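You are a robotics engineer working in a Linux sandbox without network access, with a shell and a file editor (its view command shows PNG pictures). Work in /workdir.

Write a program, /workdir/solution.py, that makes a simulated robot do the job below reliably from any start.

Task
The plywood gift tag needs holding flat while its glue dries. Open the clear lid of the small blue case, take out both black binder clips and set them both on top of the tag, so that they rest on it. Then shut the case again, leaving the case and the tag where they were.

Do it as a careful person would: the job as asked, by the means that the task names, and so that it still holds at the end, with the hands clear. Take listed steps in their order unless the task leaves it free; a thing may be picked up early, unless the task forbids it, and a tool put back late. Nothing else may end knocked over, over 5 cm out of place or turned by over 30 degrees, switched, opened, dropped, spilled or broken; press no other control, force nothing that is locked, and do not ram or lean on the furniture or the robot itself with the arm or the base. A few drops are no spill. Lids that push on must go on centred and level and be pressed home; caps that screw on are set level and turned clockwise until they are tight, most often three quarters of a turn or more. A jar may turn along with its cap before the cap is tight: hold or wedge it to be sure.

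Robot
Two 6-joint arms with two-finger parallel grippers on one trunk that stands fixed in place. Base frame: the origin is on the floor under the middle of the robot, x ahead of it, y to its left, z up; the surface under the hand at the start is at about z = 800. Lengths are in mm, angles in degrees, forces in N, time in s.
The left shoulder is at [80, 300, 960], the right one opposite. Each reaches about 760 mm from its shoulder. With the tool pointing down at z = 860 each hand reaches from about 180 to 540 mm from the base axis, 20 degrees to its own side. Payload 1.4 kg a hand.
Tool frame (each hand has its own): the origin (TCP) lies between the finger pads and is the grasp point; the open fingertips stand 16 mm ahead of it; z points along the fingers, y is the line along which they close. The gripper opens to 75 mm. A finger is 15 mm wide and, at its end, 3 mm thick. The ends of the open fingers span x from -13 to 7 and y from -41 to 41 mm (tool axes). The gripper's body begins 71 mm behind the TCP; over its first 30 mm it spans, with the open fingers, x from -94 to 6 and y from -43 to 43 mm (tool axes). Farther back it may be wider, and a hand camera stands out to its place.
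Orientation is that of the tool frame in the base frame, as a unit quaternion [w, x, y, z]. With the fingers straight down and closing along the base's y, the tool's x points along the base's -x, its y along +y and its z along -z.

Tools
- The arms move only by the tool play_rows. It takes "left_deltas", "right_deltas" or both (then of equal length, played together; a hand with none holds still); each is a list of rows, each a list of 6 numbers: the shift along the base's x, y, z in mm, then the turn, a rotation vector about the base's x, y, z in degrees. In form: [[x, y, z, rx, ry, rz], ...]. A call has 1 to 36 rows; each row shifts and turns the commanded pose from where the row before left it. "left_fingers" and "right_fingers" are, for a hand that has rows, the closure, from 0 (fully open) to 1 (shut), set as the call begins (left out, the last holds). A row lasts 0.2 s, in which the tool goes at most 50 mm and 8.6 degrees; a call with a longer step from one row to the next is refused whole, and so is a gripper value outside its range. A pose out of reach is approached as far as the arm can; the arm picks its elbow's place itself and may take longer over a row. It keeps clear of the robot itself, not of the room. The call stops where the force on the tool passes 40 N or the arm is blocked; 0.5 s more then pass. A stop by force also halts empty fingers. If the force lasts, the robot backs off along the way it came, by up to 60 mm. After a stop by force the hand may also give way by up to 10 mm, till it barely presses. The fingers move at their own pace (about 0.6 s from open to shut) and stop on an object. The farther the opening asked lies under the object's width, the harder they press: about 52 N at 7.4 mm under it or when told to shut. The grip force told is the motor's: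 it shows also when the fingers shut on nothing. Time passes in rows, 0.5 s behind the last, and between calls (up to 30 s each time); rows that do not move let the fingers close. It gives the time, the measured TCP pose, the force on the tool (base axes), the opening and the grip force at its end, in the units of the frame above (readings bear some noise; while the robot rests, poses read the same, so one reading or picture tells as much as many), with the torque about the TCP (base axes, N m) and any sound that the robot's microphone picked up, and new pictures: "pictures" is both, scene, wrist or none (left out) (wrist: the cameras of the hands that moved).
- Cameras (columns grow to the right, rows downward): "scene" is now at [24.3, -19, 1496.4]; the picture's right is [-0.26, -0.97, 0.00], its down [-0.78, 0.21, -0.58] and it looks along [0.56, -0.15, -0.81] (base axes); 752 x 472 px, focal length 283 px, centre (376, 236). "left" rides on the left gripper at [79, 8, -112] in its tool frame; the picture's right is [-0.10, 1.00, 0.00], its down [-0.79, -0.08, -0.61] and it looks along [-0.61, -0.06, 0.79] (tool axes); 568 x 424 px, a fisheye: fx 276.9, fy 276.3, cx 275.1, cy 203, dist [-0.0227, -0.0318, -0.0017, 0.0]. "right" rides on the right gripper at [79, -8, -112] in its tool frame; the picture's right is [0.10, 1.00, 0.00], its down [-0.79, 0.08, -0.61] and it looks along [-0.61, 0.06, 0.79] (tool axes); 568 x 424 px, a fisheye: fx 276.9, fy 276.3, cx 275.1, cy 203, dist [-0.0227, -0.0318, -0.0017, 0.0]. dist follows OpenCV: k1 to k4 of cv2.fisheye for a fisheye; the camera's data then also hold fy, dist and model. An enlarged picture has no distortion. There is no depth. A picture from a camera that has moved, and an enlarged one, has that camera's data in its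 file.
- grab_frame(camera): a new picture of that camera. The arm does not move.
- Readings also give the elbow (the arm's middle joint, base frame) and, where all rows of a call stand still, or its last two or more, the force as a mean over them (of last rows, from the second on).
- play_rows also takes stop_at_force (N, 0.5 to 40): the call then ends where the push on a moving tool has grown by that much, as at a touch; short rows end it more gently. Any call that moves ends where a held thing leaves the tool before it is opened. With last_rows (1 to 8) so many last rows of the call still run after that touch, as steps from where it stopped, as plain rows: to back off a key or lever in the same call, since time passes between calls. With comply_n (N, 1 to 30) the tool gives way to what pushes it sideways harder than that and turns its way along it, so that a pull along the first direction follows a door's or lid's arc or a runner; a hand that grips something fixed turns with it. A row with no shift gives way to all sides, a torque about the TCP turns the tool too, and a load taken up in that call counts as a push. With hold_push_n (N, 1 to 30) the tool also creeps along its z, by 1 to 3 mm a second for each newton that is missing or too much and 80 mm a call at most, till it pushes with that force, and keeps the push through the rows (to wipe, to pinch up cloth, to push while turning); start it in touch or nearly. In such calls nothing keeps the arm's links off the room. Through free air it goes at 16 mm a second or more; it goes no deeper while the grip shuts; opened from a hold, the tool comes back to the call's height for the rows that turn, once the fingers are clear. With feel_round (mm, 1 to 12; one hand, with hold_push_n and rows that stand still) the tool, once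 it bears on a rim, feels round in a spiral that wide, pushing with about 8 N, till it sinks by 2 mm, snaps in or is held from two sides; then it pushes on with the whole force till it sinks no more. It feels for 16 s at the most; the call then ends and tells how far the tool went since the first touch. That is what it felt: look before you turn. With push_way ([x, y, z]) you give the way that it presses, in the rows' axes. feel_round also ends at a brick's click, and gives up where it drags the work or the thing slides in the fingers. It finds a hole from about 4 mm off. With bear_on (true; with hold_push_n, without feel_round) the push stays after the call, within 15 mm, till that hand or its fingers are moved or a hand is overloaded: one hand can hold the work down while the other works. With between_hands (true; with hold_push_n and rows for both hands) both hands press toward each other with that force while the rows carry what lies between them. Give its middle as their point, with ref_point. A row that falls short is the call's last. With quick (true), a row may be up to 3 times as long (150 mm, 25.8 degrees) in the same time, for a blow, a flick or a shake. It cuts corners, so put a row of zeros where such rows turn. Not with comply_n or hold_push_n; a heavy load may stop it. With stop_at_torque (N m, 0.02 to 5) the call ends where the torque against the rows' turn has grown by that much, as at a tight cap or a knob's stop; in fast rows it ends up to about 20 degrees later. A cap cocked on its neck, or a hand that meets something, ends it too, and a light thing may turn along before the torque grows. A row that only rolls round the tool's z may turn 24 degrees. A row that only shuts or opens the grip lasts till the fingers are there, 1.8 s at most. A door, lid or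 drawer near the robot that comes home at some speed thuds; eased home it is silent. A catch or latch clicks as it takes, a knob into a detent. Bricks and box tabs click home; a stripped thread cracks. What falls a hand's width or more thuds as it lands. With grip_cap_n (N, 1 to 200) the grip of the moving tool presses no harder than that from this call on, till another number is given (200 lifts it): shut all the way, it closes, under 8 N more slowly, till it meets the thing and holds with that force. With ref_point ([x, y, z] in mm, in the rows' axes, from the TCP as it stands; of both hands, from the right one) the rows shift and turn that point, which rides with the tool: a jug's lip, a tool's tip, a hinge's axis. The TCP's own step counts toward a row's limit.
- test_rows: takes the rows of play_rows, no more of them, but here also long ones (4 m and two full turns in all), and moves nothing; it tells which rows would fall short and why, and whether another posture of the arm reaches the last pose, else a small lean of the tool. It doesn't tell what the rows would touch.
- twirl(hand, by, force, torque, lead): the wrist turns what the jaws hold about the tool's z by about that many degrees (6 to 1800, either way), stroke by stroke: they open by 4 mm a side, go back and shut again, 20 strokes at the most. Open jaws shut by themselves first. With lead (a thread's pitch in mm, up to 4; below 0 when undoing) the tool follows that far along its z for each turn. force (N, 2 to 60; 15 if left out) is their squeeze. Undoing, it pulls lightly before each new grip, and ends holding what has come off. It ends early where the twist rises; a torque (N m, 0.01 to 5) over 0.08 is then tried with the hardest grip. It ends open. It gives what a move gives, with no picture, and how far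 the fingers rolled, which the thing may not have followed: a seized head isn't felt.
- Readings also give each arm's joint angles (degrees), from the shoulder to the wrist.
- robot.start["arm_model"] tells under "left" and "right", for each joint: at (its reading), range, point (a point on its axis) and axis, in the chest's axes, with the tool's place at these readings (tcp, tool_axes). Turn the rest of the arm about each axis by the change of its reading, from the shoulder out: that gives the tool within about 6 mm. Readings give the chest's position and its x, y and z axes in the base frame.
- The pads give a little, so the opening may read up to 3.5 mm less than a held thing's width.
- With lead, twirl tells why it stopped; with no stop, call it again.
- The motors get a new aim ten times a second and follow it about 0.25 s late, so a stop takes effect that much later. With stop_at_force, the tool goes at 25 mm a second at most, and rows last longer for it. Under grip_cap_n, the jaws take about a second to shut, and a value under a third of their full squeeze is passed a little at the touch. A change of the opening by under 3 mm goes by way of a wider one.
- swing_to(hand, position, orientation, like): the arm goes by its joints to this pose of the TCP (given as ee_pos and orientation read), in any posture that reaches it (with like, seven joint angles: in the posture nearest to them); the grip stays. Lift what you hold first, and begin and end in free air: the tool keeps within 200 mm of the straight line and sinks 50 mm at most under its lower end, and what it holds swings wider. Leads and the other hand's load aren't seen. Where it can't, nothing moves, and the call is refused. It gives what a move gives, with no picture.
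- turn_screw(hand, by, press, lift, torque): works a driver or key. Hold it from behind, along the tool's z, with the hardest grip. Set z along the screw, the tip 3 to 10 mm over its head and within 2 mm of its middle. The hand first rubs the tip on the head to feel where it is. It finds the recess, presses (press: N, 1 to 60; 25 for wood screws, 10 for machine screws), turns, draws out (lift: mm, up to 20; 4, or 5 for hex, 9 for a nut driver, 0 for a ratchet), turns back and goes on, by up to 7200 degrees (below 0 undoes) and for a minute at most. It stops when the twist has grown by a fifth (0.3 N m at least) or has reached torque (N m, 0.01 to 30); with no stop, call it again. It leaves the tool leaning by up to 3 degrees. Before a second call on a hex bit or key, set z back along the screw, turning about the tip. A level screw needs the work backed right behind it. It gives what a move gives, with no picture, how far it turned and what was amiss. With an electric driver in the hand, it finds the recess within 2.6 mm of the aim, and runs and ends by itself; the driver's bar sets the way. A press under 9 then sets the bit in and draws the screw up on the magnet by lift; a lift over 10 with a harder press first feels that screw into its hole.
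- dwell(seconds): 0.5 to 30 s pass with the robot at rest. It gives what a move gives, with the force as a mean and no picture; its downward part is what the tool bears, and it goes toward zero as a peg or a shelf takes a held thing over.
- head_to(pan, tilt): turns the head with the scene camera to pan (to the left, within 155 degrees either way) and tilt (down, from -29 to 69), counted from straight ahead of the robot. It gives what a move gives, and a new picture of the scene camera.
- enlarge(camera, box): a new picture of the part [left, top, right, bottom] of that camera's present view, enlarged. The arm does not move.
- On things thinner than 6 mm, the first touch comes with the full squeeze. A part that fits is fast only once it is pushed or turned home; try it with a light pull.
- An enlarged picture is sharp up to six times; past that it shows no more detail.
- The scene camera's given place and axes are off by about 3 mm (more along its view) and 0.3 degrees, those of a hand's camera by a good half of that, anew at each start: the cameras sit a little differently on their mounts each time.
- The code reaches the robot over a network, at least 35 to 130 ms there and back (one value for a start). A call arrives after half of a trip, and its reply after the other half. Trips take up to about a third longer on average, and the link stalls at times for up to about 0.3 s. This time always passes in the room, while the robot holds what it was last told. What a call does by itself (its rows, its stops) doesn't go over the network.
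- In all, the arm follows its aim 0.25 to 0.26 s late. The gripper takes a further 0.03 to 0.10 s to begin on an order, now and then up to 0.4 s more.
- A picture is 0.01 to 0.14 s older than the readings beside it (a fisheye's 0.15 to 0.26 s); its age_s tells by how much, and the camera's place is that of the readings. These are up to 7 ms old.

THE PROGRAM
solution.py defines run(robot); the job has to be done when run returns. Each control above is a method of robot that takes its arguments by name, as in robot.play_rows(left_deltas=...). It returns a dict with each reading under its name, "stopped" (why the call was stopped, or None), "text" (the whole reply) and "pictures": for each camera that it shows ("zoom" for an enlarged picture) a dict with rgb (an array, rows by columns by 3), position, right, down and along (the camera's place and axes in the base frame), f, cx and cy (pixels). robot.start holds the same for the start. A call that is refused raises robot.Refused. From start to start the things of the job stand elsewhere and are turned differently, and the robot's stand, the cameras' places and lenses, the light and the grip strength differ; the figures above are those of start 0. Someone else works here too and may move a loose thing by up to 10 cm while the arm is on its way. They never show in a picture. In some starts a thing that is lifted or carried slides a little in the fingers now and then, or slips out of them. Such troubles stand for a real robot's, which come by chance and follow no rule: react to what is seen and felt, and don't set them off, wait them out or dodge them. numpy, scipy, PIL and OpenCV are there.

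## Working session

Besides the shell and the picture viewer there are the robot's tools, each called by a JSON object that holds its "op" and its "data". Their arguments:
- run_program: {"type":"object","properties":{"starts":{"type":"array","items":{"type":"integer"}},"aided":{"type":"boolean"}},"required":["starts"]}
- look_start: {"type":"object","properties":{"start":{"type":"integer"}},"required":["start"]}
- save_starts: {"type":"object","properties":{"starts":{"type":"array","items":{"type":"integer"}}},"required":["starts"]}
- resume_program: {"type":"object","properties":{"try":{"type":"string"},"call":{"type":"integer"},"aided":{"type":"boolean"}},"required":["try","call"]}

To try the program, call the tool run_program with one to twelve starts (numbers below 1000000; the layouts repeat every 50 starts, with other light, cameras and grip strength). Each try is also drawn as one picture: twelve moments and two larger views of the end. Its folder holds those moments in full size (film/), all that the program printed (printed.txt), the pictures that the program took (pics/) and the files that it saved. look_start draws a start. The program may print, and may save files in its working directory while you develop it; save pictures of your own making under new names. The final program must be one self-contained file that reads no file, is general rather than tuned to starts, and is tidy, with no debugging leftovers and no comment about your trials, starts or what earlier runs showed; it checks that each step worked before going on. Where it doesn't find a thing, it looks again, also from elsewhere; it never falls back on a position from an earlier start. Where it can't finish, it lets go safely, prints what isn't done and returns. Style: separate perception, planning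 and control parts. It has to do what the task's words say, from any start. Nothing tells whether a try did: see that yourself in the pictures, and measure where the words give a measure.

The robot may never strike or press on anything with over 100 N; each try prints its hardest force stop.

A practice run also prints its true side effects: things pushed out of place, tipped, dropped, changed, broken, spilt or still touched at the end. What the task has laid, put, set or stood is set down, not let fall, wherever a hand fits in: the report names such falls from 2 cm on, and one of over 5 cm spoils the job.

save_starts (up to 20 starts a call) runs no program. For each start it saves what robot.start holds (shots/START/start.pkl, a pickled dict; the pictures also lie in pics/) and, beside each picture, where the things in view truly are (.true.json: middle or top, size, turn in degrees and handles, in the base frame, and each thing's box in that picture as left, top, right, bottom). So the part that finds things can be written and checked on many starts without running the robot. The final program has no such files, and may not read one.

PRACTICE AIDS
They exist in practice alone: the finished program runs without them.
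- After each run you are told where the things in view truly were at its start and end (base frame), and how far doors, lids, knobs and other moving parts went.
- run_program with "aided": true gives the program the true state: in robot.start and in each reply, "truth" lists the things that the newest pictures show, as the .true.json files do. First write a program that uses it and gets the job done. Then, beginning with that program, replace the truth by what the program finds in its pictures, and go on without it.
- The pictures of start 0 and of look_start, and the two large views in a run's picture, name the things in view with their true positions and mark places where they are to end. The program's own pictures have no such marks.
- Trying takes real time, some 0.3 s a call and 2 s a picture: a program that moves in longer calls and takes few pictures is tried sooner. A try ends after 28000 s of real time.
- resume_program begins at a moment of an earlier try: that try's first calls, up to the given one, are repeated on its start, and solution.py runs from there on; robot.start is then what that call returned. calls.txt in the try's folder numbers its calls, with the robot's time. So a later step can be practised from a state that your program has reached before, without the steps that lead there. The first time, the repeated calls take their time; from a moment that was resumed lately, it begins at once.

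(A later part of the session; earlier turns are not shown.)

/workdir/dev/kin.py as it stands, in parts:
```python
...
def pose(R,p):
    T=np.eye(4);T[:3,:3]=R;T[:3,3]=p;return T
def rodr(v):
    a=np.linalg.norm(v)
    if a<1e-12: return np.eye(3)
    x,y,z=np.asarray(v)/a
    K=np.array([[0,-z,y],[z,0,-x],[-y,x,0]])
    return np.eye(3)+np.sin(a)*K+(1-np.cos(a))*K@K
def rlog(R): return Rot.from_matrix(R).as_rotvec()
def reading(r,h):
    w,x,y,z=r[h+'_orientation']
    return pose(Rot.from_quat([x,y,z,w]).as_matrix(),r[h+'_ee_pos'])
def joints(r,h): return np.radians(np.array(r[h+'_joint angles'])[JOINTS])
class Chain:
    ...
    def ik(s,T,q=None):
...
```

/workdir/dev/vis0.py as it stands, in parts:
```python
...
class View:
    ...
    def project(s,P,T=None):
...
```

View /workdir/m.png

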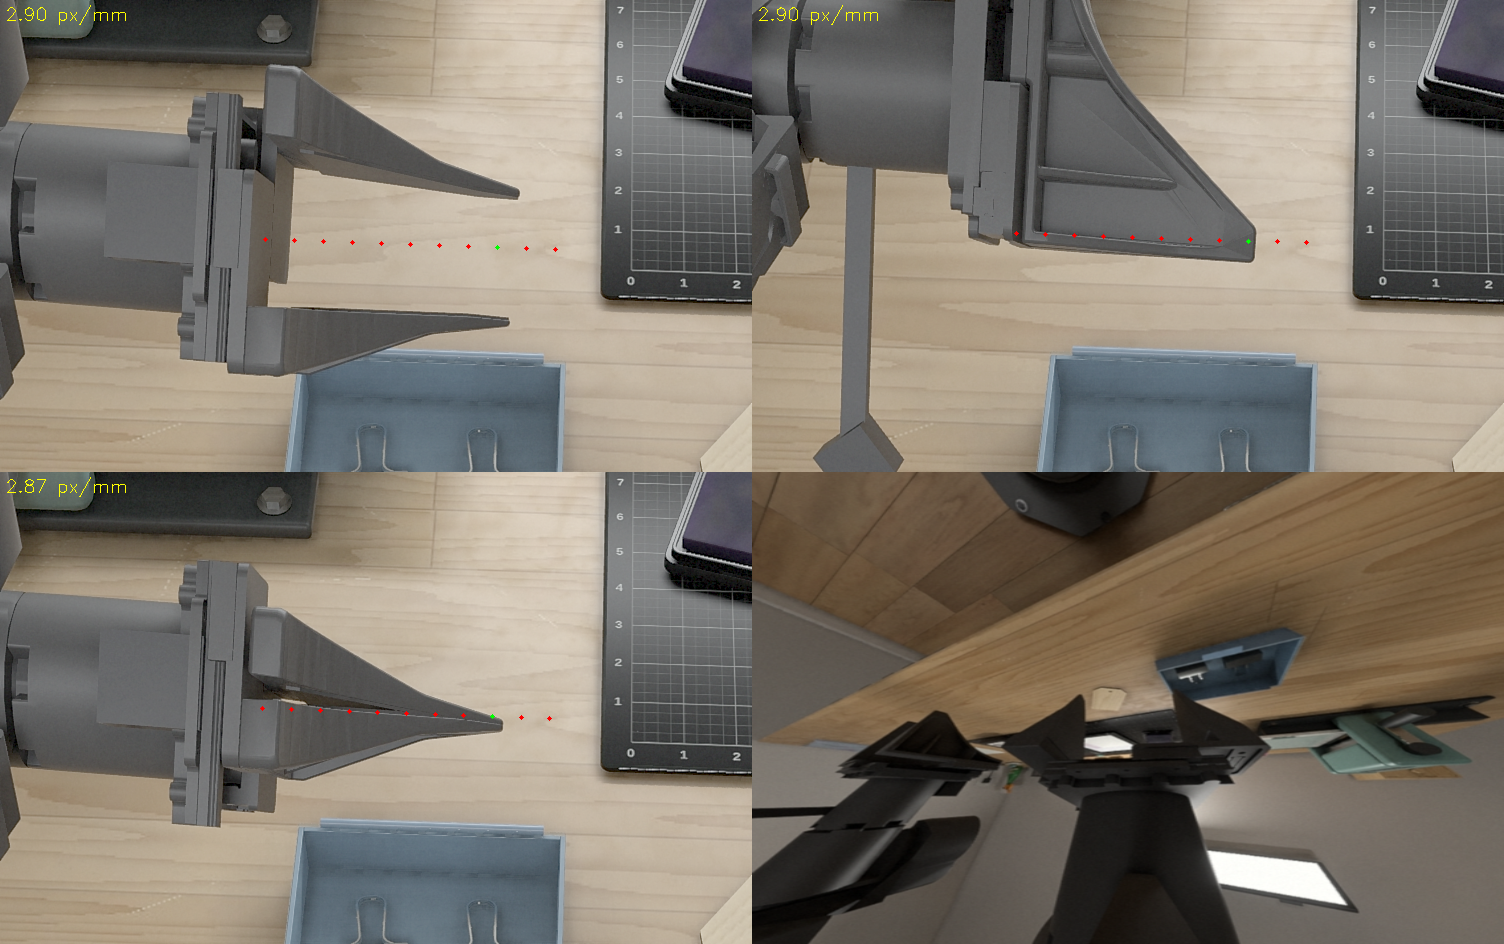

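```bash
cd /workdir/dev; cat > t7.py <<'E'
exec(open('kin.py').read())
import pickle
np.set_printoptions(precision=2,suppress=True,linewidth=200)
for st in (0,1,7):
    L=pickle.load(open(f'../runs/004_start{st}/log.pkl','rb'))
    prev={h:reading(L[0][1],h) for h in('left','right')}
    for h in ('left','right'):
        C=Chain(L[0][1],h); E=[];V=[]
        for n,r in L[6:]:
            if r['hand']!=h: continue
            q=C.ik(reading(r,h),joints(r,h)); qc=C.ik(r['cmd'],q)
            A=prev[h];B=r['cmd']; M=pose(rodr(0.85*rlog(B[:3,:3]@A[:3,:3].T))@A[:3,:3],A[:3,3]*.15+B[:3,3]*.85)
            qb=C.ik(M,qc); prev[h]=B
            E.append(np.degrees(q-qc));V.append(np.degrees(qc-qb))
        E=np.array(E);V=np.array(V)
        print(st,h)
        for j in range(6):
            o=np.argsort(V[:,j]); 
            if st!=1: print('  j',j,' '.join('%.1f:%+.2f'%(V[i,j],E[i,j]) for i in o))
E
python3 t7.py
```

```text
0 left
  j 0 -7.4:-0.01 -1.3:+0.43 -0.4:+0.08 -0.3:+0.01 0.5:-0.16 0.9:-0.19 1.1:-0.49 1.6:-0.26 2.5:-0.40 3.1:-0.35
  j 1 -3.0:+0.87 -2.1:+0.66 0.1:-0.25 0.6:-0.75 0.9:-0.38 1.3:-0.58 2.3:-1.01 2.4:-0.81 2.5:-0.24 3.1:-0.43
  j 2 -5.7:+0.26 -4.4:+0.91 -3.4:-0.03 -2.7:+0.73 -2.4:+0.18 -1.4:+0.35 0.1:-0.31 1.1:-0.53 2.7:-0.74 3.9:-0.87
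  j 3 -3.9:+0.64 -2.1:+0.56 -1.2:+0.27 -0.3:+0.33 0.2:-0.34 0.7:-0.50 1.3:-0.10 2.7:-0.40 3.8:+0.10 6.3:-0.28
  j 4 -2.2:+0.05 -2.0:+0.23 -0.5:+0.46 -0.2:+0.41 0.1:-0.24 0.3:-0.39 0.6:-0.28 1.1:-0.48 2.1:-0.31 3.0:-0.04
  j 5 -7.4:+0.10 -4.4:+0.09 -1.6:+0.55 -1.2:-0.02 -0.2:-0.02 0.3:-0.35 0.9:-0.37 1.5:-0.12 2.6:-0.24 9.4:-0.44
0 right
  j 0 -0.4:+0.20 -0.3:+0.30 -0.0:-0.13 0.5:-0.25 0.7:-0.29 2.7:-0.08 2.8:-0.09
  j 1 -0.6:+0.94 0.6:-0.68 0.7:-0.38 0.7:-0.26 0.9:-0.59 1.1:-0.47 1.6:-0.49
  j 2 -2.8:+0.44 -2.3:+0.86 -2.0:+0.36 -1.0:+0.85 0.1:-0.18 0.8:-0.64 1.0:-0.41
  j 3 -4.0:+0.30 -1.6:+0.64 -0.1:+0.01 0.8:-0.60 1.8:-0.81 3.4:-0.27 4.9:-0.33
  j 4 -2.5:+0.40 -2.4:+0.37 -2.0:+0.41 0.0:-0.39 1.3:-0.39 3.2:-0.33 4.0:-0.50
  j 5 -6.1:+0.12 -5.7:+0.48 -4.4:+0.50 -0.0:-0.17 0.8:-0.18 9.3:-0.48 12.6:-0.50
1 left
1 right
7 left
  j 0 -7.4:+0.14 -1.1:+0.22 -0.4:+0.15 -0.3:+0.29 0.5:-0.31 0.7:-0.15 0.9:-0.41 1.3:-0.22 2.4:-0.19 3.4:-0.30
  j 1 -2.9:+0.58 -0.0:+0.26 0.2:+0.61 0.2:+0.74 0.6:-0.53 1.1:-1.01 1.3:-0.75 2.7:-0.55 3.0:-0.78 3.1:-0.56
  j 2 -5.7:+0.60 -5.5:-0.07 -4.8:+0.46 -2.4:+0.36 -2.0:+0.73 -0.1:-0.29 0.1:-0.73 0.7:-0.43 1.3:-0.29 4.6:-0.12
  j 3 -3.2:+0.28 -2.9:+0.20 -1.2:+0.38 -0.3:+0.74 1.0:+0.49 1.0:-0.17 1.5:+0.17 2.2:-0.19 3.8:-0.25 6.3:-0.26
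  j 4 -2.2:+0.12 -2.0:+0.43 -0.5:+0.12 -0.1:+0.18 0.1:-0.39 0.2:-0.43 0.5:-0.49 1.0:-0.73 2.5:-0.59 3.0:-0.52
  j 5 -7.4:+0.37 -4.4:+0.47 -1.5:+0.62 -1.2:+0.39 -0.3:+0.26 0.4:-0.05 0.7:-0.32 1.2:-0.30 2.7:-0.47 9.4:-0.32
7 right
  j 0 -0.4:+0.25 -0.3:+0.27 0.0:-0.06 0.5:-0.08 0.5:-0.05 2.7:-0.13 2.8:-0.03
  j 1 -2.0:+1.11 0.5:-0.73 0.6:-0.53 0.7:-0.47 1.1:-0.52 2.3:-0.81 2.8:-0.46
  j 2 -4.4:+0.54 -4.2:+0.13 -2.0:+0.39 -1.1:+0.33 0.1:-0.41 0.9:-0.25 1.9:-0.88
  j 3 -2.2:+0.30 -1.4:+0.39 -0.6:+0.56 -0.1:+0.45 1.6:-0.21 3.4:-0.40 6.1:-0.32
  j 4 -2.6:+0.25 -2.5:+0.50 -2.0:+0.37 0.0:-0.23 1.5:-0.28 3.2:-0.15 3.6:-0.11
  j 5 -6.0:+0.37 -5.8:+0.11 -4.4:+0.47 0.0:-0.15 0.9:-0.08 9.3:-0.57 12.6:-0.47
```

```bash
cd /workdir/dev; cat > t8.py <<'E'
for f in ('kin','vis0','vis1'): exec(open(f+'.py').read())
import pickle
np.set_printoptions(precision=2,suppress=True,linewidth=200)
def tip(v,Tt,side,w):
    # sample a patch on the plane of the finger's camera-side edge
    y,z=np.meshgrid(np.arange(-9,9,.1)+side*(w/2+1.2),np.arange(2,28,.1))
    P=np.stack([np.full(y.shape,7.),y,z],-1)
    uv=v.project(P@Tt[:3,:3].T+Tt[:3,3]).astype(np.float32)
    g=cv2.remap(v.rgb.astype(np.float32).sum(2),uv[...,0],uv[...,1],cv2.INTER_CUBIC)
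    lo,hi=np.percentile(g[:30],10),np.median(g[-60:])
    m=g<(lo+hi)/2
    n,lab=cv2.connectedComponents(m.astype(np.uint8)); k=np.bincount(lab[0][lab[0]>0]).argmax(); m=lab==k
    wd=m.sum(1); e=np.nonzero(wd>=12)[0].max()
    yy=y[e-30:e-10][m[e-30:e-10]].mean()
    return np.array([yy,z[e,0]]),g
ims=[]
for h in('left','right'):
    out=[]
    for s in range(35):
        d=pickle.load(open(f'../shots/{s}/start.pkl','rb')); v=View(d['pictures'][h]); Tt=reading(d,h); w=d[h+'_grip_width']
        (a,g),(b,g2)=tip(v,Tt,1,w),tip(v,Tt,-1,w); out.append([(a[0]+b[0])/2,(a[1]+b[1])/2,a[0]-b[0]-w,a[1]-b[1]])
        if s<4: ims+= [g,g2]
    out=np.array(out); print(h,np.median(out,0),out.mean(0),out.std(0)); print(out.T)
cv2.imwrite('../m.png',np.vstack([np.hstack(ims[:8]),np.hstack(ims[8:])])/2)
E
python3 t8.py
```

```text
left [-0.09 14.3   2.29  0.1 ] [-0.25 14.4   1.89  0.1 ] [1.23 2.28 1.72 0.41]
[[-1.23 -0.64 -1.29  0.22 -0.47  1.08  0.93 -1.06  0.83  0.63 -1.5  -0.09 -1.16  0.22  0.65  0.56 -1.49 -0.79 -0.77 -1.27  1.47  1.31 -1.64 -2.99  1.33 -2.35  0.33  1.4  -0.01 -0.52  1.8  -1.52
   1.46 -0.05 -2.11]
 [13.7  17.   15.4  16.55 12.65 17.05 16.4  17.55 17.1  14.5  12.4  12.25 12.45 12.5  10.4  17.7  12.6  15.6  19.   16.7  13.75 12.55 14.4  13.2  11.65 16.45  9.   11.85 13.2  16.35 15.7  15.65
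  13.05 13.4  14.3 ]
 [ 1.71  4.01  3.09  4.43  2.    2.33  3.82  4.15  4.    1.98  0.56 -0.57  0.9   1.09 -1.09  2.29  0.8   2.71  3.32  2.33  3.    0.    0.43  2.59 -0.92  3.62 -1.27 -1.73  1.73  1.44  3.96  3.14
  -0.08  3.01  3.45]
 [-0.2   0.    0.6  -0.1  -0.3   0.7   0.    0.7  -0.6  -0.4   0.8   0.3   0.1   0.6   0.2   0.2  -1.    0.    0.2   0.2  -0.5   0.1   0.4   0.2   0.3   0.7  -0.2  -0.1  -0.4   0.7   0.2  -0.1
  -0.1   0.4   0.  ]]
right [-0.71 13.3   2.   -0.1 ] [-0.53 13.2   1.75  0.09] [1.31 2.75 2.26 1.51]
[[-0.84 -1.22 -0.51 -1.02  1.22 -1.04 -2.   -1.11 -1.04 -0.54 -0.16  3.78  0.   -0.02 -0.71 -1.    1.48  0.49 -2.45 -2.11 -1.36  0.29  1.71 -0.09  0.76 -1.66  0.86 -1.83 -1.04 -1.56 -0.12 -0.58
  -1.54 -0.47 -3.15]
 [13.55 15.55 12.15 10.8  12.1  15.85 17.85 13.3   7.75 14.95  9.85 17.2   9.55 17.9  14.95 12.3  15.   16.    7.95 16.3  11.65 14.5  10.   11.6  15.   14.4  13.55 11.05 13.25 10.5  16.    9.7
  10.7  17.05 12.35]
 [ 3.9   2.45  0.25  1.44  1.73  2.19  6.09 -0.29 -2.01  2.34 -1.29  8.54 -2.25  5.01  2.28  1.3   2.94  3.8   0.37  3.24  1.56  2.26  0.93  0.24  2.    3.15  2.3   3.65  2.24 -1.37  2.97 -2.15
  -0.14  0.64  0.81]
 [-0.9  -0.7  -0.1  -0.2  -0.2   0.3   0.3   0.2  -0.9   0.1  -0.1   8.6   0.1   0.2  -0.1   0.   -0.2   0.    0.1  -0.2  -0.1   0.2   0.2  -0.4   0.2  -1.    0.1  -0.3  -0.5  -0.6   0.4   0.
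   0.   -0.7  -0.7 ]][ WARN:0@0.799] global loadsave.cpp:1063 imwrite_ Unsupported depth image for selected encoder is fallbacked to CV_8U.
```

```bash
cd /workdir/dev; cat > p1_geom.py <<'E'
import cv2
import numpy as np
from scipy.optimize import least_squares
from scipy.spatial.transform import Rotation

# ---------------------------------------------------------------- geometry

TABLE = 800.0


class Trouble(Exception):
    """A step could not be done."""


def pose(rotation, position):
    T = np.eye(4)
    T[:3, :3] = rotation
    T[:3, 3] = position
    return T


def turn(vector):
    """Rotation matrix of a rotation vector in radians."""
    return cv2.Rodrigues(np.asarray(vector, float))[0]


def turn_between(A, B):
    """Rotation vector, in base axes, that turns pose A into pose B."""
    return Rotation.from_matrix(B[:3, :3] @ A[:3, :3].T).as_rotvec()


def apply(T, points):
    return np.asarray(points, float) @ T[:3, :3].T + T[:3, 3]


def inverse(T):
    return pose(T[:3, :3].T, -T[:3, :3].T @ T[:3, 3])


def shifted(T, shift):
    return pose(T[:3, :3], T[:3, 3] + shift)


def flat(x, y, yaw, z=TABLE):
    """Pose of a thing that lies flat; yaw in degrees."""
    return pose(turn([0, 0, np.radians(yaw)]), [x, y, z])


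def yaw_of(T):
    return np.degrees(np.arctan2(T[1, 0], T[0, 0]))


def wrap(degrees):
    return (degrees + 180) % 360 - 180


def blend(A, B, share):
    return pose(turn(share * turn_between(A, B)) @ A[:3, :3], A[:3, 3] + share * (B[:3, 3] - A[:3, 3]))


def tool_pose(position, yaw, pitch, point=(0, 0, 0)):
    """The tool heading along yaw, leaning forward by pitch, with its given point at position."""
    R = turn([0, 0, np.radians(yaw)]) @ turn([0, -np.radians(pitch), 0]) @ np.diag([-1.0, 1.0, -1.0])
    return pose(R, np.asarray(position, float) - R @ np.asarray(point, float))


def box(xs, ys, zs):
    return np.array([[x, y, z] for x in xs for y in ys for z in zs], float)


class Chain:
    """Kinematics of one arm, in radians and in the base frame."""

    def __init__(self, start, hand):
        model = start["arm_model"][hand]
        self.used = [i for i, axis in enumerate(model["axis"]) if np.any(axis)]
        chest = pose(np.array(start["chest axes"]).T, start["chest position"])
        self.rest = np.radians(np.array(model["at"])[self.used])
        self.limits = np.radians(np.array(model["range"])[self.used])
        self.points = apply(chest, np.array(model["point"])[self.used])
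        axes = np.array(model["axis"])[self.used] @ chest[:3, :3].T
        self.axes = axes / np.linalg.norm(axes, axis=1, keepdims=True)
        self.tool = chest @ pose(Rotation.from_matrix(np.array(model["tool_axes"]).T).as_matrix(), model["tcp"])

    def links(self, q):
        """The tool's pose, and a point and the direction of each joint's axis."""
        T, points, axes = np.eye(4), [], []
        for point, axis, angle in zip(self.points, self.axes, q - self.rest):
            points.append(apply(T, point))
            axes.append(T[:3, :3] @ axis)
            R = turn(axis * angle)
            T = T @ pose(R, point - R @ point)
        return T @ self.tool, np.array(points), np.array(axes)

    def forward(self, q):
        return self.links(q)[0]

    def solve(self, goal, q=None):
        """Joint angles that reach the pose, or None."""
        q = self.rest if q is None else q
        weight = np.array([1, 1, 1, 200, 200, 200.0])
        for _ in range(30):
            T, points, axes = self.links(q)
            miss = weight * np.r_[goal[:3, 3] - T[:3, 3], turn_between(T, goal)]
            if np.linalg.norm(miss) < 0.02:
                return q if self.room(q) > 0 else None
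            J = weight[:, None] * np.vstack([np.cross(axes, T[:3, 3] - points).T, axes.T])
            step = np.linalg.solve(J.T @ J + 25 * np.eye(len(q)), J.T @ miss)
            q = q + step * min(1, 0.4 / np.abs(step).max())
        return None

    def room(self, q):
        """Degrees left to the nearest joint limit."""
        return np.degrees(np.minimum(q - self.limits[:, 0], self.limits[:, 1] - q)).min()


E
cat > p2_things.py <<'E'
# ---------------------------------------------------------------- the things' shapes

# Case frame: origin under its middle, x from the tab toward the hinge.
CASE_X, CASE_Y, CASE_Z, CASE_WALL = 45.0, 60.0, 30.0, 2.0
CASE_BODY = box((-CASE_X, CASE_X), (-CASE_Y, CASE_Y), (0, CASE_Z))
HINGE = np.array([46.0, 0.0, 31.0])
HINGE_BAR = np.array([HINGE + [2.5 * np.cos(a), y, 2.5 * np.sin(a)]
                      for a in np.arange(0, 6.28, 0.785) for y in (-50, 50)])
TAB_WIDTH = 32.0
TAB = box((-54.5, -45), (-TAB_WIDTH / 2, TAB_WIDTH / 2), (30, 32))


def lid_pose(case, angle):
    """Carries points of the shut lid, given in the case frame, to the base frame."""
    R = turn([0, np.radians(angle), 0])
    return case @ pose(R, HINGE - R @ HINGE)


E
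cat > p3_percept.py <<'E'
# ---------------------------------------------------------------- perception: cameras


class View:
    """A picture with its camera."""

    def __init__(self, picture, advance=0.0):
        self.rgb = np.asarray(picture["rgb"]).astype(np.float32)
        self.focal = np.array([picture["f"], picture.get("fy", picture["f"])])
        self.centre = np.array([picture["cx"], picture["cy"]]) - 0.5
        self.dist = picture["dist"] if picture.get("model") == "fisheye" else None
        axes = np.array([picture["right"], picture["down"], picture["along"]]).T
        self.pose = pose(Rotation.from_matrix(axes).as_matrix(), picture["position"] + advance * axes[:, 2])

    def bend(self, angle):
        return angle * np.polyval([*self.dist[::-1], 1], angle ** 2)

    def project(self, points, camera=None):
        local = apply(inverse(self.pose if camera is None else camera), points)
        across, depth = local[..., :2], local[..., 2:]
        if self.dist is None:
            return self.centre + self.focal * across / np.maximum(depth, 1e-3)
        radius = np.linalg.norm(across, axis=-1, keepdims=True) + 1e-9
        return self.centre + self.focal * across / radius * self.bend(np.minimum(np.arctan2(radius, depth), 1.35))

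    def rays(self, pixels):
        """Unit rays through pixels, in camera axes."""
        across = (np.asarray(pixels, float) - self.centre) / self.focal
        radius = np.linalg.norm(across, axis=-1, keepdims=True) + 1e-9
        if self.dist is None:
            angle = np.arctan(radius)
        else:
            angles = np.linspace(0, 1.3, 400)
            angle = np.interp(radius, self.bend(angles), angles)
        return np.concatenate([np.sin(angle) * across / radius, np.cos(angle)], -1)

    def on_plane(self, pixels, z):
        rays = self.rays(pixels) @ self.pose[:3, :3].T
        return self.pose[:3, 3] + rays * (z - self.pose[2, 3]) / np.minimum(rays[..., 2:], -1e-3)

    def sample(self, image, points, border=cv2.BORDER_CONSTANT):
        """The image's values at a two-dimensional array of points in space."""
        pixels = self.project(points).astype(np.float32)
        return cv2.remap(image, pixels[..., 0], pixels[..., 1], cv2.INTER_LINEAR, borderMode=border)

    def cover(self, points, grow=0):
        """Mask of the convex solid with these corners."""
        mask = np.zeros(self.rgb.shape[:2], np.uint8)
        hull = cv2.convexHull(np.clip(self.project(points) * 16, -1e6, 1e6).astype(np.int32))
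        cv2.fillConvexPoly(mask, hull, 1, shift=4)
        return (widen(mask, grow) if grow else mask) > 0


def blur(image, sigma):
    return cv2.GaussianBlur(image.astype(np.float32), (0, 0), sigma)


def widen(mask, pixels):
    """The mask grown by so many pixels, or shrunk if they are negative."""
    disc = cv2.getStructuringElement(cv2.MORPH_ELLIPSE, (2 * abs(pixels) + 1,) * 2)
    return (cv2.dilate if pixels > 0 else cv2.erode)(mask.astype(np.uint8), disc) > 0


def blueness(rgb):
    smooth = blur(rgb, 0.8)
    return (smooth[..., 2] - smooth[..., 0]) / (smooth[..., 2] + smooth[..., 0] + 10)


def blobs(mask, least):
    """The connected parts of a mask with at least so many pixels, largest first."""
    _, labels, stats, _ = cv2.connectedComponentsWithStats(mask.astype(np.uint8), connectivity=4)
    areas = stats[1:, cv2.CC_STAT_AREA]
    return [labels == k + 1 for k in np.argsort(-areas) if areas[k] >= least]


def outline(mask):
    """Pixels on the outer border of a mask."""
    contours, _ = cv2.findContours(mask.astype(np.uint8), cv2.RETR_EXTERNAL, cv2.CHAIN_APPROX_NONE)
    return max(contours, key=len)[:, 0].astype(float)


def outside_of(corners, pixels):
    """How far pixels lie outside the convex hull of the corners; negative inside."""
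    hull = corners[cv2.convexHull(corners.astype(np.float32), returnPoints=False)[:, 0]]
    sides = np.roll(hull, -1, 0) - hull
    normals = sides[:, ::-1] * [1, -1] / (np.linalg.norm(sides, axis=1, keepdims=True) + 1e-9)
    return (pixels @ normals.T - (hull * normals).sum(1)).max(1)


# ---------------------------------------------------------------- perception: where a hand truly is


def wood_mask(rgb):
    smooth = blur(rgb, 1.0) + 1
    light = smooth.sum(2)
    mask = (smooth[..., 0] > 1.12 * smooth[..., 2]) & (smooth[..., 0] > smooth[..., 1]) & (light > 90)
    return mask & (light > 0.45 * np.median(light[mask])) if mask.any() else mask


def masked_blur(image, mask, sigma):
    return blur(image * mask, sigma) / (blur(mask, sigma) + 1e-3)


def grain(image, mask):
    return np.clip(masked_blur(image, mask, 0.8) - masked_blur(image, mask, 4), -0.04, 0.04) * mask


def log_light(rgb):
    return np.log(rgb.sum(2) + 20)


class TableMap:
    """The table's wood grain from above; a hand camera is located by matching its picture to it."""

    LOW, HIGH, STEP = np.array([230.0, -440.0]), np.array([730.0, 400.0]), 0.5
    PASSES = ((45, 28, 18, (12, 8, 6, 4, 3, 2, 1.5, 1, 1)), (10, 20, 16, (2, 1.5, 1, 0.7, 0.5)),
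              (4, 16, 14, (1, 0.7, 0.5, 0.4)), (3, 16, 14, (0.5, 0.4, 0.3, 0.3)))

    def __init__(self, views):
        x, y = np.meshgrid(*[np.arange(a, b, self.STEP) for a, b in zip(self.LOW, self.HIGH)], indexing="ij")
        points = np.stack([x, y, np.full(x.shape, TABLE)], -1)
        total, weights = np.zeros(x.shape, np.float32), np.zeros(x.shape, np.float32)
        for view in views:
            mask = widen(wood_mask(view.rgb), -3)
            mask[[0, -1]] = mask[:, [0, -1]] = False
            light = log_light(view.rgb)
            weight = view.sample(np.minimum(cv2.distanceTransform(mask.astype(np.uint8), cv2.DIST_L2, 3), 10), points)
            total += weight * view.sample(light - masked_blur(light, mask, 20), points)
            weights += weight
        self.image = total / (weights + 1e-6)
        self.known = (weights > 0.5).astype(np.uint8)

    def render(self, rays, camera):
        """What a camera would see of the map, where that is known, and the points it sees."""
        rays = rays @ camera[:3, :3].T
        points = camera[:3, 3] + rays * (TABLE - camera[2, 3]) / np.minimum(rays[..., 2:], -0.05)
        rows, columns = np.moveaxis(((points[..., :2] - self.LOW) / self.STEP).astype(np.float32), -1, 0)
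        fine = [cv2.resize(cells, None, fx=2, fy=2) for cells in (columns, rows)]
        image = cv2.resize(cv2.remap(self.image, *fine, cv2.INTER_LINEAR), rows.shape[::-1],
                           interpolation=cv2.INTER_AREA)
        known = (cv2.remap(self.known, columns, rows, cv2.INTER_NEAREST) > 0) & (rays[..., 2] < -0.22)
        return image, known, points

    def matches(self, rays, camera, seen, visible, reach, half, stride):
        """Table points, the pixels where the picture shows them, and how sharply in each direction."""
        image, known, points = self.render(rays, camera)
        expected, padded, found = grain(image, known), np.pad(seen, reach), []
        for y in range(half, image.shape[0] - half, stride):
            for x in range(half, image.shape[1] - half, stride):
                patch = np.s_[y - half:y + half + 1, x - half:x + half + 1]
                if not known[y, x] or known[patch].mean() < 0.7 or visible[patch].mean() < 0.5:
                    continue
                window = padded[y - half:y + half + 1 + 2 * reach, x - half:x + half + 1 + 2 * reach]
                scores = cv2.matchTemplate(window, expected[patch], cv2.TM_CCORR_NORMED)
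                _, best, _, (i, j) = cv2.minMaxLoc(scores)
                if best < 0.35 or not (0 < i < 2 * reach and 0 < j < 2 * reach):
                    continue
                n = scores[j - 1:j + 2, i - 1:i + 2].astype(float)
                slope = np.array([n[1, 2] - n[1, 0], n[2, 1] - n[0, 1]]) / 2
                mixed = (n[0, 2] + n[2, 0] - n[2, 2] - n[0, 0]) / 4
                curves, axes = np.linalg.eigh([[2 * best - n[1, 2] - n[1, 0], mixed],
                                               [mixed, 2 * best - n[2, 1] - n[0, 1]]])
                curves = np.maximum(curves, 1e-3)
                pixel = np.array([x + i - reach, y + j - reach]) + np.clip(axes @ (axes.T @ slope / curves), -1, 1)
                found.append((points[y, x], pixel, (axes * np.sqrt(curves * best / (1.02 - best))).T))
        return [np.array(column) for column in zip(*found)]

    def locate(self, view, guess):
        """The camera's true pose, and the number of patches that agree on it."""
        height, width = view.rgb.shape[:2]
        rays = view.rays(np.stack(np.meshgrid(np.arange(width), np.arange(height)), -1))
        visible = widen(wood_mask(view.rgb), -2)
        seen = grain(log_light(view.rgb), visible)
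        trust = np.diag(np.array([15, 15, 15, 0.08, 0.08, 0.08]) ** -2.0)
        steps = np.diag([0.1] * 3 + [1e-3] * 3)

        def nudged(T, change):
            return pose(turn(change[3:]) @ T[:3, :3], T[:3, 3] + change[:3])

        camera, agreeing = guess, 0
        for reach, half, stride, tolerances in self.PASSES:
            found = self.matches(rays, camera, seen, visible, reach, half, stride)
            if not found:
                return guess, 0
            points, pixels, sharpness = found
            for tolerance in tolerances:
                now = view.project(points, camera)
                J = np.stack([(view.project(points, nudged(camera, s)) - now) / s.sum() for s in steps], -1)
                J = sharpness @ J / tolerance
                miss = np.einsum("nij,nj->ni", sharpness, pixels - now) / tolerance
                weights = (1 + (miss ** 2).sum(1)) ** -2
                back = np.r_[guess[:3, 3] - camera[:3, 3], turn_between(camera, guess)]
                camera = nudged(camera, np.linalg.solve(np.einsum("n,nik,nil->kl", weights, J, J) + trust,
                                                        np.einsum("n,nik,ni->k", weights, J, miss) + trust @ back))
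                agreeing = weights.sum()
        return camera, agreeing


TIP_X, TIP_Z, TIP_HALF = 7.0, 13.8, 0.9


def fingertip(view, tool, side, opening):
    """Pixel of one fingertip's corner, or None."""
    y, z = np.meshgrid(np.arange(-10, 10, 0.1) + side * (opening / 2 + TIP_HALF), np.arange(0, 30, 0.1))
    light = view.sample(view.rgb.sum(2), apply(tool, np.stack([np.full(y.shape, TIP_X), y, z], -1)))
    dark, bright = np.percentile(light[:30], 10), np.median(light[-60:])
    fingers = [part for part in blobs(light < (dark + bright) / 2, 1000) if part[0].any()]
    if not fingers or bright < 1.6 * dark:
        return None
    end = np.nonzero(fingers[0].sum(1) >= 12)[0].max()
    if not 40 < end < len(z) - 40:
        return None
    shaft = np.s_[end - 30:end - 10]
    return view.project(apply(tool, [TIP_X, y[shaft][fingers[0][shaft]].mean(), z[end, 0]]))


def camera_mount(view, tool, opening):
    """The hand camera's pose in the tool frame, set right by where it sees the open fingertips; or None."""
    pixels = [fingertip(view, tool, side, opening) for side in (1, -1)]
    if any(pixel is None for pixel in pixels):
        return None
    tips = np.array([[TIP_X, side * (opening / 2 + TIP_HALF), TIP_Z] for side in (1, -1)])
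    given = inverse(tool) @ view.pose
    fit = least_squares(lambda shift: (view.project(tips, shifted(given, shift)) - pixels).ravel(), np.zeros(3))
    return shifted(given, fit.x) if np.abs(fit.fun).max() < 1.5 and np.linalg.norm(fit.x) < 13 else None


# ---------------------------------------------------------------- perception: the case


def spot_cases(view):
    """Rough poses of blue things of the case's size, likeliest first."""
    spots = []
    for part in blobs(widen(widen(blueness(view.rgb) > 0.03, 2), -2), 250):
        points = view.on_plane(outline(part), TABLE + CASE_Z / 2)[:, :2]
        (x, y), (a, b), angle = cv2.minAreaRect(points.astype(np.float32))
        misfit = abs(max(a, b) - 2 * CASE_Y - 5) + abs(min(a, b) - 2 * CASE_X - 18)
        if misfit < 60 and 200 < x < 750 and abs(y) < 450:
            spots.append((misfit, flat(x, y, (angle + (90 if a > b else 0) + 90) % 180 - 90)))
    return [spot for _, spot in sorted(spots, key=lambda entry: entry[0])]


def fit_case(view, guess, fit_distance=False):
    """The case's pose by its blue outline, and how much nearer the camera is than it says; or None."""
    expected = view.cover(apply(guess, CASE_BODY))
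    parts = blobs(widen(widen(blueness(view.rgb) > -0.02, 2), -2), 0.15 * expected.sum())
    if not parts:
        return None
    border = outline(max(parts, key=lambda part: (part & expected).sum()))

    def misses(x):
        camera = shifted(view.pose, x[3] * view.pose[:3, 2]) if fit_distance else view.pose
        solids = [view.project(apply(flat(*x[:3]), solid), camera) for solid in (CASE_BODY, HINGE_BAR, TAB)]
        return np.min([outside_of(solid, border) for solid in solids], 0) + 0.5

    x = np.array([guess[0, 3], guess[1, 3], yaw_of(guess), 0.0][:4 if fit_distance else 3])
    for tolerance in (15, 4, 1):
        x = least_squares(misses, x, loss="cauchy", f_scale=tolerance).x
    around = cv2.arcLength(outline(expected).astype(np.float32), True)
    if (np.abs(misses(x)) < 2).sum() < 0.55 * around:
        return None
    return flat(*x[:3]), (x[3] if fit_distance else 0.0)


E
cat > t9.py <<'E'
for f in ('p1_geom','p2_things','p3_percept'): exec(open(f+'.py').read())
import pickle,json
np.set_printoptions(precision=1,suppress=True,linewidth=200)
def truth(s,n): return [t for t in json.load(open(f'../shots/{s}/pics/000_scene.true.json'))['things'] if t['name']==n]
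E=[]
for s in range(35):
    d=pickle.load(open(f'../shots/{s}/start.pkl','rb')); v=View(d['pictures']['scene'])
    sp=spot_cases(v); t=truth(s,'clip case')[0]['centre']
    E.append([len(sp),*(sp[0][:2,3]-t[:2]),yaw_of(sp[0])] if sp else [0,0,0,0])
print(np.array(E).T)
ims=[]
for st in (0,1,7):
    L=pickle.load(open(f'../runs/004_start{st}/log.pkl','rb'))
    g=spot_cases(View(L[0][1]['pictures']['scene']))[0]
    for i in (1,3):
        v=View(L[i][1]['pictures']['zoom']); c,adv=fit_case(v,g,True); print(st,c[:3,3],yaw_of(c),adv)
    v=View(L[3][1]['pictures']['zoom'],adv)
    x,y=np.meshgrid(np.arange(60,-70,-.2),np.arange(70,-70,-.2),indexing='ij')
    o=v.sample(v.rgb,apply(c,np.stack([x,y,0*x+32],-1)))[...,::-1]
    o=(255*(o/255)**.6).astype(np.uint8).copy()
    for a in (-55,-45,45): cv2.line(o,(0,int((60-a)*5)),(700,int((60-a)*5)),(0,0,255),1)
    for a in (-60,-50,-16,16,50,60): cv2.line(o,(int((70-a)*5),0),(int((70-a)*5),650),(0,0,255),1)
    ims.append(o)
cv2.imwrite('../m.png',np.hstack(ims[:3]))
E
python3 t9.py
```

```text
[[ 1.   1.   1.   1.   1.   1.   1.   1.   1.   1.   1.   1.   1.   1.   1.   1.   2.   1.   1.   1.   1.   1.   1.   1.   1.   1.   1.   1.   1.   1.   1.   2.   1.   1.   1. ]
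 [ 4.   1.8  4.3  0.9  5.7  1.   1.8  4.7  1.8 10.1  3.2  2.3 -1.3  5.9 10.9  6.8 13.1  6.3  5.2  4.1  2.   4.8  6.4  0.4  9.2 -2.5  3.1  2.2  5.2  4.2  4.7  1.9  6.2  8.7  1.9]
 [ 1.6  9.2  7.5  0.9  4.2  0.4  4.2  4.2 -0.1 -0.5 -0.6  1.7  3.9  5.   7.5 10.6  8.9  0.5  2.3  2.6 -0.8 -3.5  6.2  5.8 -1.1  6.   5.3  2.5  8.7 -4.2 -0.9  4.1 -2.9 -0.5 -1.2]
 [ 0.2  0.1  1.4  0.   0.7 -0.  -0.7  1.3  0.1 -0.3  0.1 -0.2  0.2  0.7  0.6 -0.   0.4  0.2 -0.2 -0.3  0.1 -0.3 -0.4  0.4 -0.6 -0.  -0.1  0.4 -0.6  0.2  0.2  0.4 -0.4  0.7 -0.4]]
0 [435.6  99.6 800. ] 0.18576905654698825 0.19733986860829428
0 [435.9  98.1 800. ] 0.17169725079616172 3.835262297569778
1 [533.6 107.2 800. ] 0.22560949148288184 2.6416164497984185
1 [533.6 105.8 800. ] 0.18386522105356645 7.245383867085204
7 [486.   51.7 800. ] -0.17422750318621238 1.2616615042346209
7 [485.9  51.7 800. ] -0.21507342480328231 1.1198494121583205
```

View /workdir/m.png

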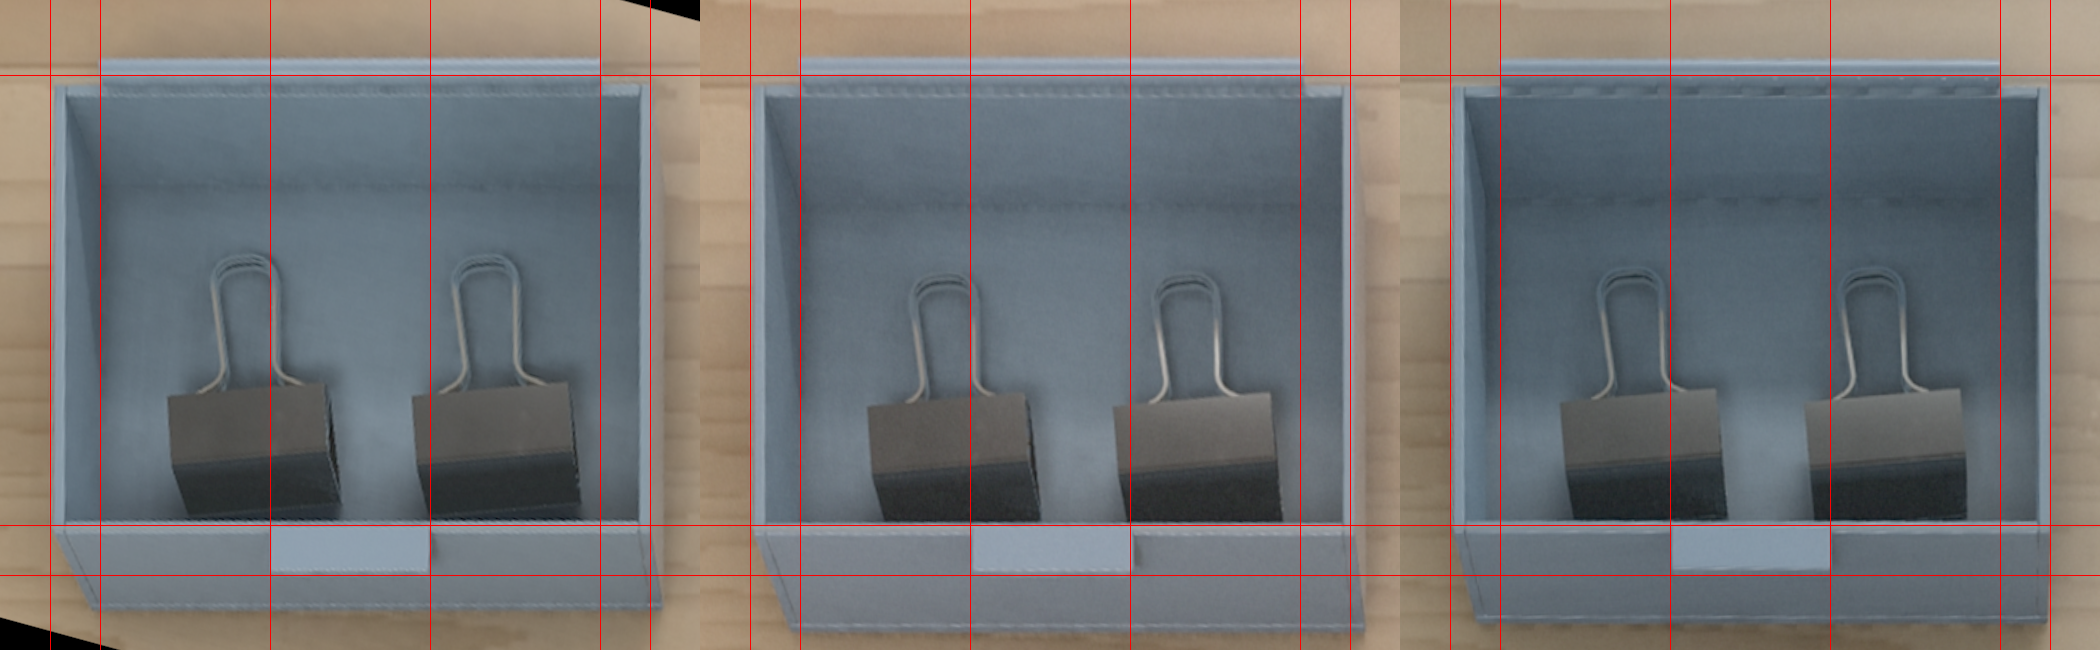

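```bash
cd /workdir/dev; python3 - <<'E'
s=open('p3_percept.py').read()
s=s.replace("""    parts = blobs(widen(widen(blueness(view.rgb) > -0.02, 2), -2), 0.15 * expected.sum())
""","""    blue = blueness(view.rgb)
    parts = blobs(widen(widen(blue > 0.4 * np.median(blue[~expected]), 2), -2), 0.15 * expected.sum())
""")
open('p3_percept.py','w').write(s)
s=open('p2_things.py').read()
s=s.replace("(-54.5, -45)","(-53.2, -45)")
open('p2_things.py','w').write(s)
E
python3 t9.py | tail -6
cat > t10.py <<'E'
for f in ('p1_geom','p2_things','p3_percept'): exec(open(f+'.py').read())
import pickle
from kin import reading,joints
np.set_printoptions(precision=1,suppress=True,linewidth=200)
for st in (0,1,7):
    L=pickle.load(open(f'../runs/004_start{st}/log.pkl','rb'))
    g=spot_cases(View(L[0][1]['pictures']['scene']))[0]
    c,adv=fit_case(View(L[3][1]['pictures']['zoom']),g,True)
    mp=TableMap([View(L[i][1]['pictures']['zoom'],adv) for i in (1,2,3,4)])
    mp.known[:int((c[0,3]-135-230)*2)]=0
    D={'left':[],'right':[]};M={'left':[],'right':[]}
    for n,r in L[6:]:
        h=r['hand']; v=View(r['pictures'][h]); Tr=reading(r,h)
        m=camera_mount(v,Tr,r[h+'_grip_width'])
        if m is not None: M[h].append(m[:3,3]); mm=m
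        T,n=mp.locate(v,v.pose)
        if n>50: D[h].append((joints(r,h),Tr,T,inverse(Tr)@v.pose))
    for h in D:
        C=Chain(L[0][1],h); mt=np.median(M[h],0); print(st,h,'mount',mt,np.std(M[h],0),len(M[h]))
        def res(x):
            out=[]
            for q,Tr,Tc,X in D[h]:
                Tt=Tc@inverse(pose(X[:3,:3],mt))
                P=C.forward(q+np.radians(x[:6]))@inverse(C.forward(q))@Tr
                out.append(np.r_[P[:3,3]+x[6:9]+P[:3,:3]@x[9:12]-Tt[:3,3],np.degrees(turn_between(P,Tt))*3])
            return np.r_[np.ravel(out),x[:6]/5,x[6:9]/8,x[9:12]/10]
        s=least_squares(res,np.zeros(12),loss='soft_l1')
        print('   ',s.x,'res',s.fun[:-12].reshape(-1,6).std(0)/[1,1,1,3,3,3])
        print(np.array([(Tc@inverse(pose(X[:3,:3],mt)))[:3,3]-Tr[:3,3] for q,Tr,Tc,X in D[h]]).T)
E
python3 t10.py
```

```text
0 [436.2  97.5 800. ] 0.20531230194452343 7.131794860089245
0 [436.2  97.  800. ] 0.19567472175562747 7.541405441996749
1 [533.7 105.  800. ] 0.2853970353364127 12.039910981768703
1 [533.7 104.8 800. ] 0.1836673075139654 11.567647764365455
7 [485.3  51.4 800. ] -0.21909730152535098 7.205183287093765
7 [485.6  51.5 800. ] -0.20700472855223911 3.836699659956857
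0 left mount [  79.3    8.7 -112.1] [1.1 0.5 1.9] 8
    [ 0.4 -0.5  1.   1.5  2.3  0.7  9.9 -6.7 -2.8 -1.7 -0.3 -2.5] res [0.5 0.9 0.3 0.1 0.1 0.1]
[[ 1.   2.8  2.   3.4  4.8  1.   5.3  3.8  6.1  0.9]
 [ 0.3  2.1 -0.2  2.   2.5 -0.8  3.9  2.   3.6 -3.7]
 [-2.7 -2.  -1.9 -1.6 -2.4 -4.  -2.6 -3.5 -1.8  0.5]]
0 right mount [  77.8   -7.2 -108.7] [0.7 0.3 1. ] 6
    [-0.1 -0.5  0.9  0.  -0.8 -1.6  4.2 -4.1  0.3 -1.1 -0.   0.9] res [0.3 0.5 1.  0.2 0.1 0.1]
[[ 0.8  1.   1.4  0.2  1.7  1.1  1.7]
 [-5.2 -5.  -3.1 -5.1 -6.7 -4.9 -7.7]
 [-0.3 -0.1  0.1 -0.5 -2.  -1.7 -2.5]]
1 left mount [  77.2    7.7 -111.5] [0.4 0.2 0.5] 5
    [ 0.2 -0.5  0.4 -1.3  0.9 -1.6 -7.1  1.7 -4.1 -1.1  1.1 -2.2] res [0.6 0.6 1.4 0.2 0.1 0.2]
[[-3.5 -3.5 -4.2 -3.7 -3.9 -6.2 -2.7 -2.5 -2.7 -2.4]
 [ 4.4  3.3  2.   2.6  3.4  2.1  1.4  0.6  2.8  5. ]
 [ 4.1  2.3  2.4  1.6  2.9  4.1  0.1  0.9 -0.   1.1]]
1 right mount [  79.    -7.7 -113.1] [0.1 0.2 0.1] 6
    [ 0.3 -1.2  0.5 -0.1  0.8  4.1 -2.5  0.3 -1.8  1.   0.8  3.4] res [0.4 0.5 1.3 0.3 0.  0.1]
[[-3.  -2.6 -4.7 -0.1 -4.3 -6.1 -1. ]
 [ 3.6  3.9  4.   3.7  3.2  2.8  4.9]
 [ 1.6  1.8  1.7  1.7 -0.8  0.2 -1.2]]
7 left mount [  76.8    8.  -112. ] [1.6 0.9 2.8] 7
    [-0.9 -0.1  0.9  2.2 -3.   0.2 14.6  4.8 -5.2 -1.6  0.2 -4.3] res [0.8 1.  1.1 0.2 0.2 0.1]
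[[  1.    2.2   0.4   2.5   3.4   2.8   4.1   2.2   4.2   3.1]
 [  8.   12.1   9.4  12.7  12.2   9.   14.3  12.7  14.9   0.4]
 [ -5.2  -7.   -6.6  -7.   -9.1 -13.6  -7.8  -6.3  -7.4   0.9]]
7 right mount [  81.7   -8.4 -115.7] [0.1 0.1 0.2] 2
    [ -0.4  -1.2   1.6  -3.5   0.7  -3.4 -12.   10.   -0.9  -1.4   0.3  -0.1] res [0.4 0.4 0.4 0.1 0.1 0.1]
[[-1.  -1.3 -0.2 -1.9 -0.1 -0.3 -1.4]
 [ 5.3  6.   7.5  5.8  8.7 10.6  8.9]
 [ 4.7  5.1  4.7  4.3  4.4  4.9  3.9]]
```

```bash
cd /workdir/dev; python3 - <<'E'
s=open('p3_percept.py').read()
s=s.replace('''# ---------------------------------------------------------------- perception: where a hand''','''def edge_pixels(image, corners, reach):
    """Where the image falls most steeply going outward across the convex hull of the corners."""
    hull = corners[cv2.convexHull(corners.astype(np.float32), returnPoints=False)[:, 0]]
    offsets, found = np.arange(-reach, reach + 0.1, 0.25), []
    for a, b in zip(hull, np.roll(hull, -1, 0)):
        length = np.linalg.norm(b - a)
        if length < 12:
            continue
        along = (b - a) / length
        normal = along[::-1] * [1, -1]
        stops = a + np.arange(4, length - 3, 3)[:, None] * along
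        grid = (stops[:, None] + offsets[:, None] * normal).astype(np.float32)
        profiles = cv2.remap(image, grid[..., 0], grid[..., 1], cv2.INTER_CUBIC, borderMode=cv2.BORDER_REPLICATE)
        fall = -np.gradient(cv2.GaussianBlur(profiles, (0, 0), 2.5, sigmaY=0.8), axis=1)
        found.append(stops + offsets[fall.argmax(1), None] * normal)
    return np.vstack(found)


# ---------------------------------------------------------------- perception: where a hand''')
a=s.index("    def misses(x):\n        camera = shifted")
s=s[:a]+'''    def corners(x, solid):
        camera = shifted(view.pose, x[3] * view.pose[:3, 2]) if len(x) > 3 else view.pose
        return view.project(apply(flat(*x[:3]), solid), camera)

    def misses(x, pixels):
        return np.min([outside_of(corners(x, solid), pixels) for solid in (CASE_BODY, HINGE_BAR)], 0)

    x = np.array([guess[0, 3], guess[1, 3], yaw_of(guess)])
    for tolerance in (15, 4):
        x = least_squares(misses, x, loss="cauchy", f_scale=tolerance, args=(border,)).x
    x = np.r_[x, 0.0] if fit_distance else x
    for reach in (6, 3):
        edges = edge_pixels(blur(view.rgb[..., 2] - view.rgb[..., 0], 0.6), corners(x, CASE_BODY), reach)
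        edges = edges[outside_of(corners(x, HINGE_BAR), edges) > 4]
        x = least_squares(lambda x: outside_of(corners(x, CASE_BODY), edges), x, loss="cauchy", f_scale=0.5).x
    if (np.abs(misses(x, border)) < 3).sum() < 0.55 * len(outline(expected)):
        return None
    return flat(*x[:3]), (x[3] if fit_distance else 0.0)


'''
open('p3_percept.py','w').write(s)
E
python3 t9.py | tail -6
```

```text
0 [433.4 104.4 800. ] 0.12339991247175029 -13.276435674453456
0 [433.2 105.  800. ] 0.13720926934015973 -15.114885088527371
1 [532.4 109.1 800. ] 0.22225692897668767 -4.116276140627605
1 [532.4 109.4 800. ] 0.20458279893738848 -5.407830150890744
7 [486.   51.8 800. ] -0.18298180958493163 0.1858688545204017
7 [485.9  51.8 800. ] -0.19685717894693455 0.07139688452030535
```

```bash
cd /workdir/dev; cat > t11.py <<'E'
for f in ('p1_geom','p2_things','p3_percept'): exec(open(f+'.py').read())
import pickle
rows=[]
for st in (0,1,7):
    L=pickle.load(open(f'../runs/004_start{st}/log.pkl','rb'))
    g=spot_cases(View(L[0][1]['pictures']['scene']))[0]
    v=View(L[3][1]['pictures']['zoom']); c,adv=fit_case(v,g)
    ims=[]
    for y0 in (60,-60):
        x,y=np.meshgrid(np.arange(-30,-60,-.1),np.arange(y0+10,y0-10,-.05),indexing='ij')
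        o=v.sample(v.rgb,apply(c,np.stack([x,y,0*x+30],-1)))
        p=o[:100].mean(0)
        o=(255*(o[...,::-1]/255)**.6).astype(np.uint8).copy()
        for val,col in ((p.mean(1)*1.2,(0,255,255)),((p[:,2]-p[:,0])*1.2+100,(255,0,0))):
            cv2.polylines(o,[np.stack([np.arange(400),200-val],1).astype(np.int32)],False,col,1)
        for k in (160,200,240): cv2.line(o,(k,0),(k,12),(0,0,255),1)
        ims.append(o)
    rows.append(np.hstack(ims))
cv2.imwrite('../m.png',np.vstack(rows))
E
python3 t11.py
```

```text
(no output)
```

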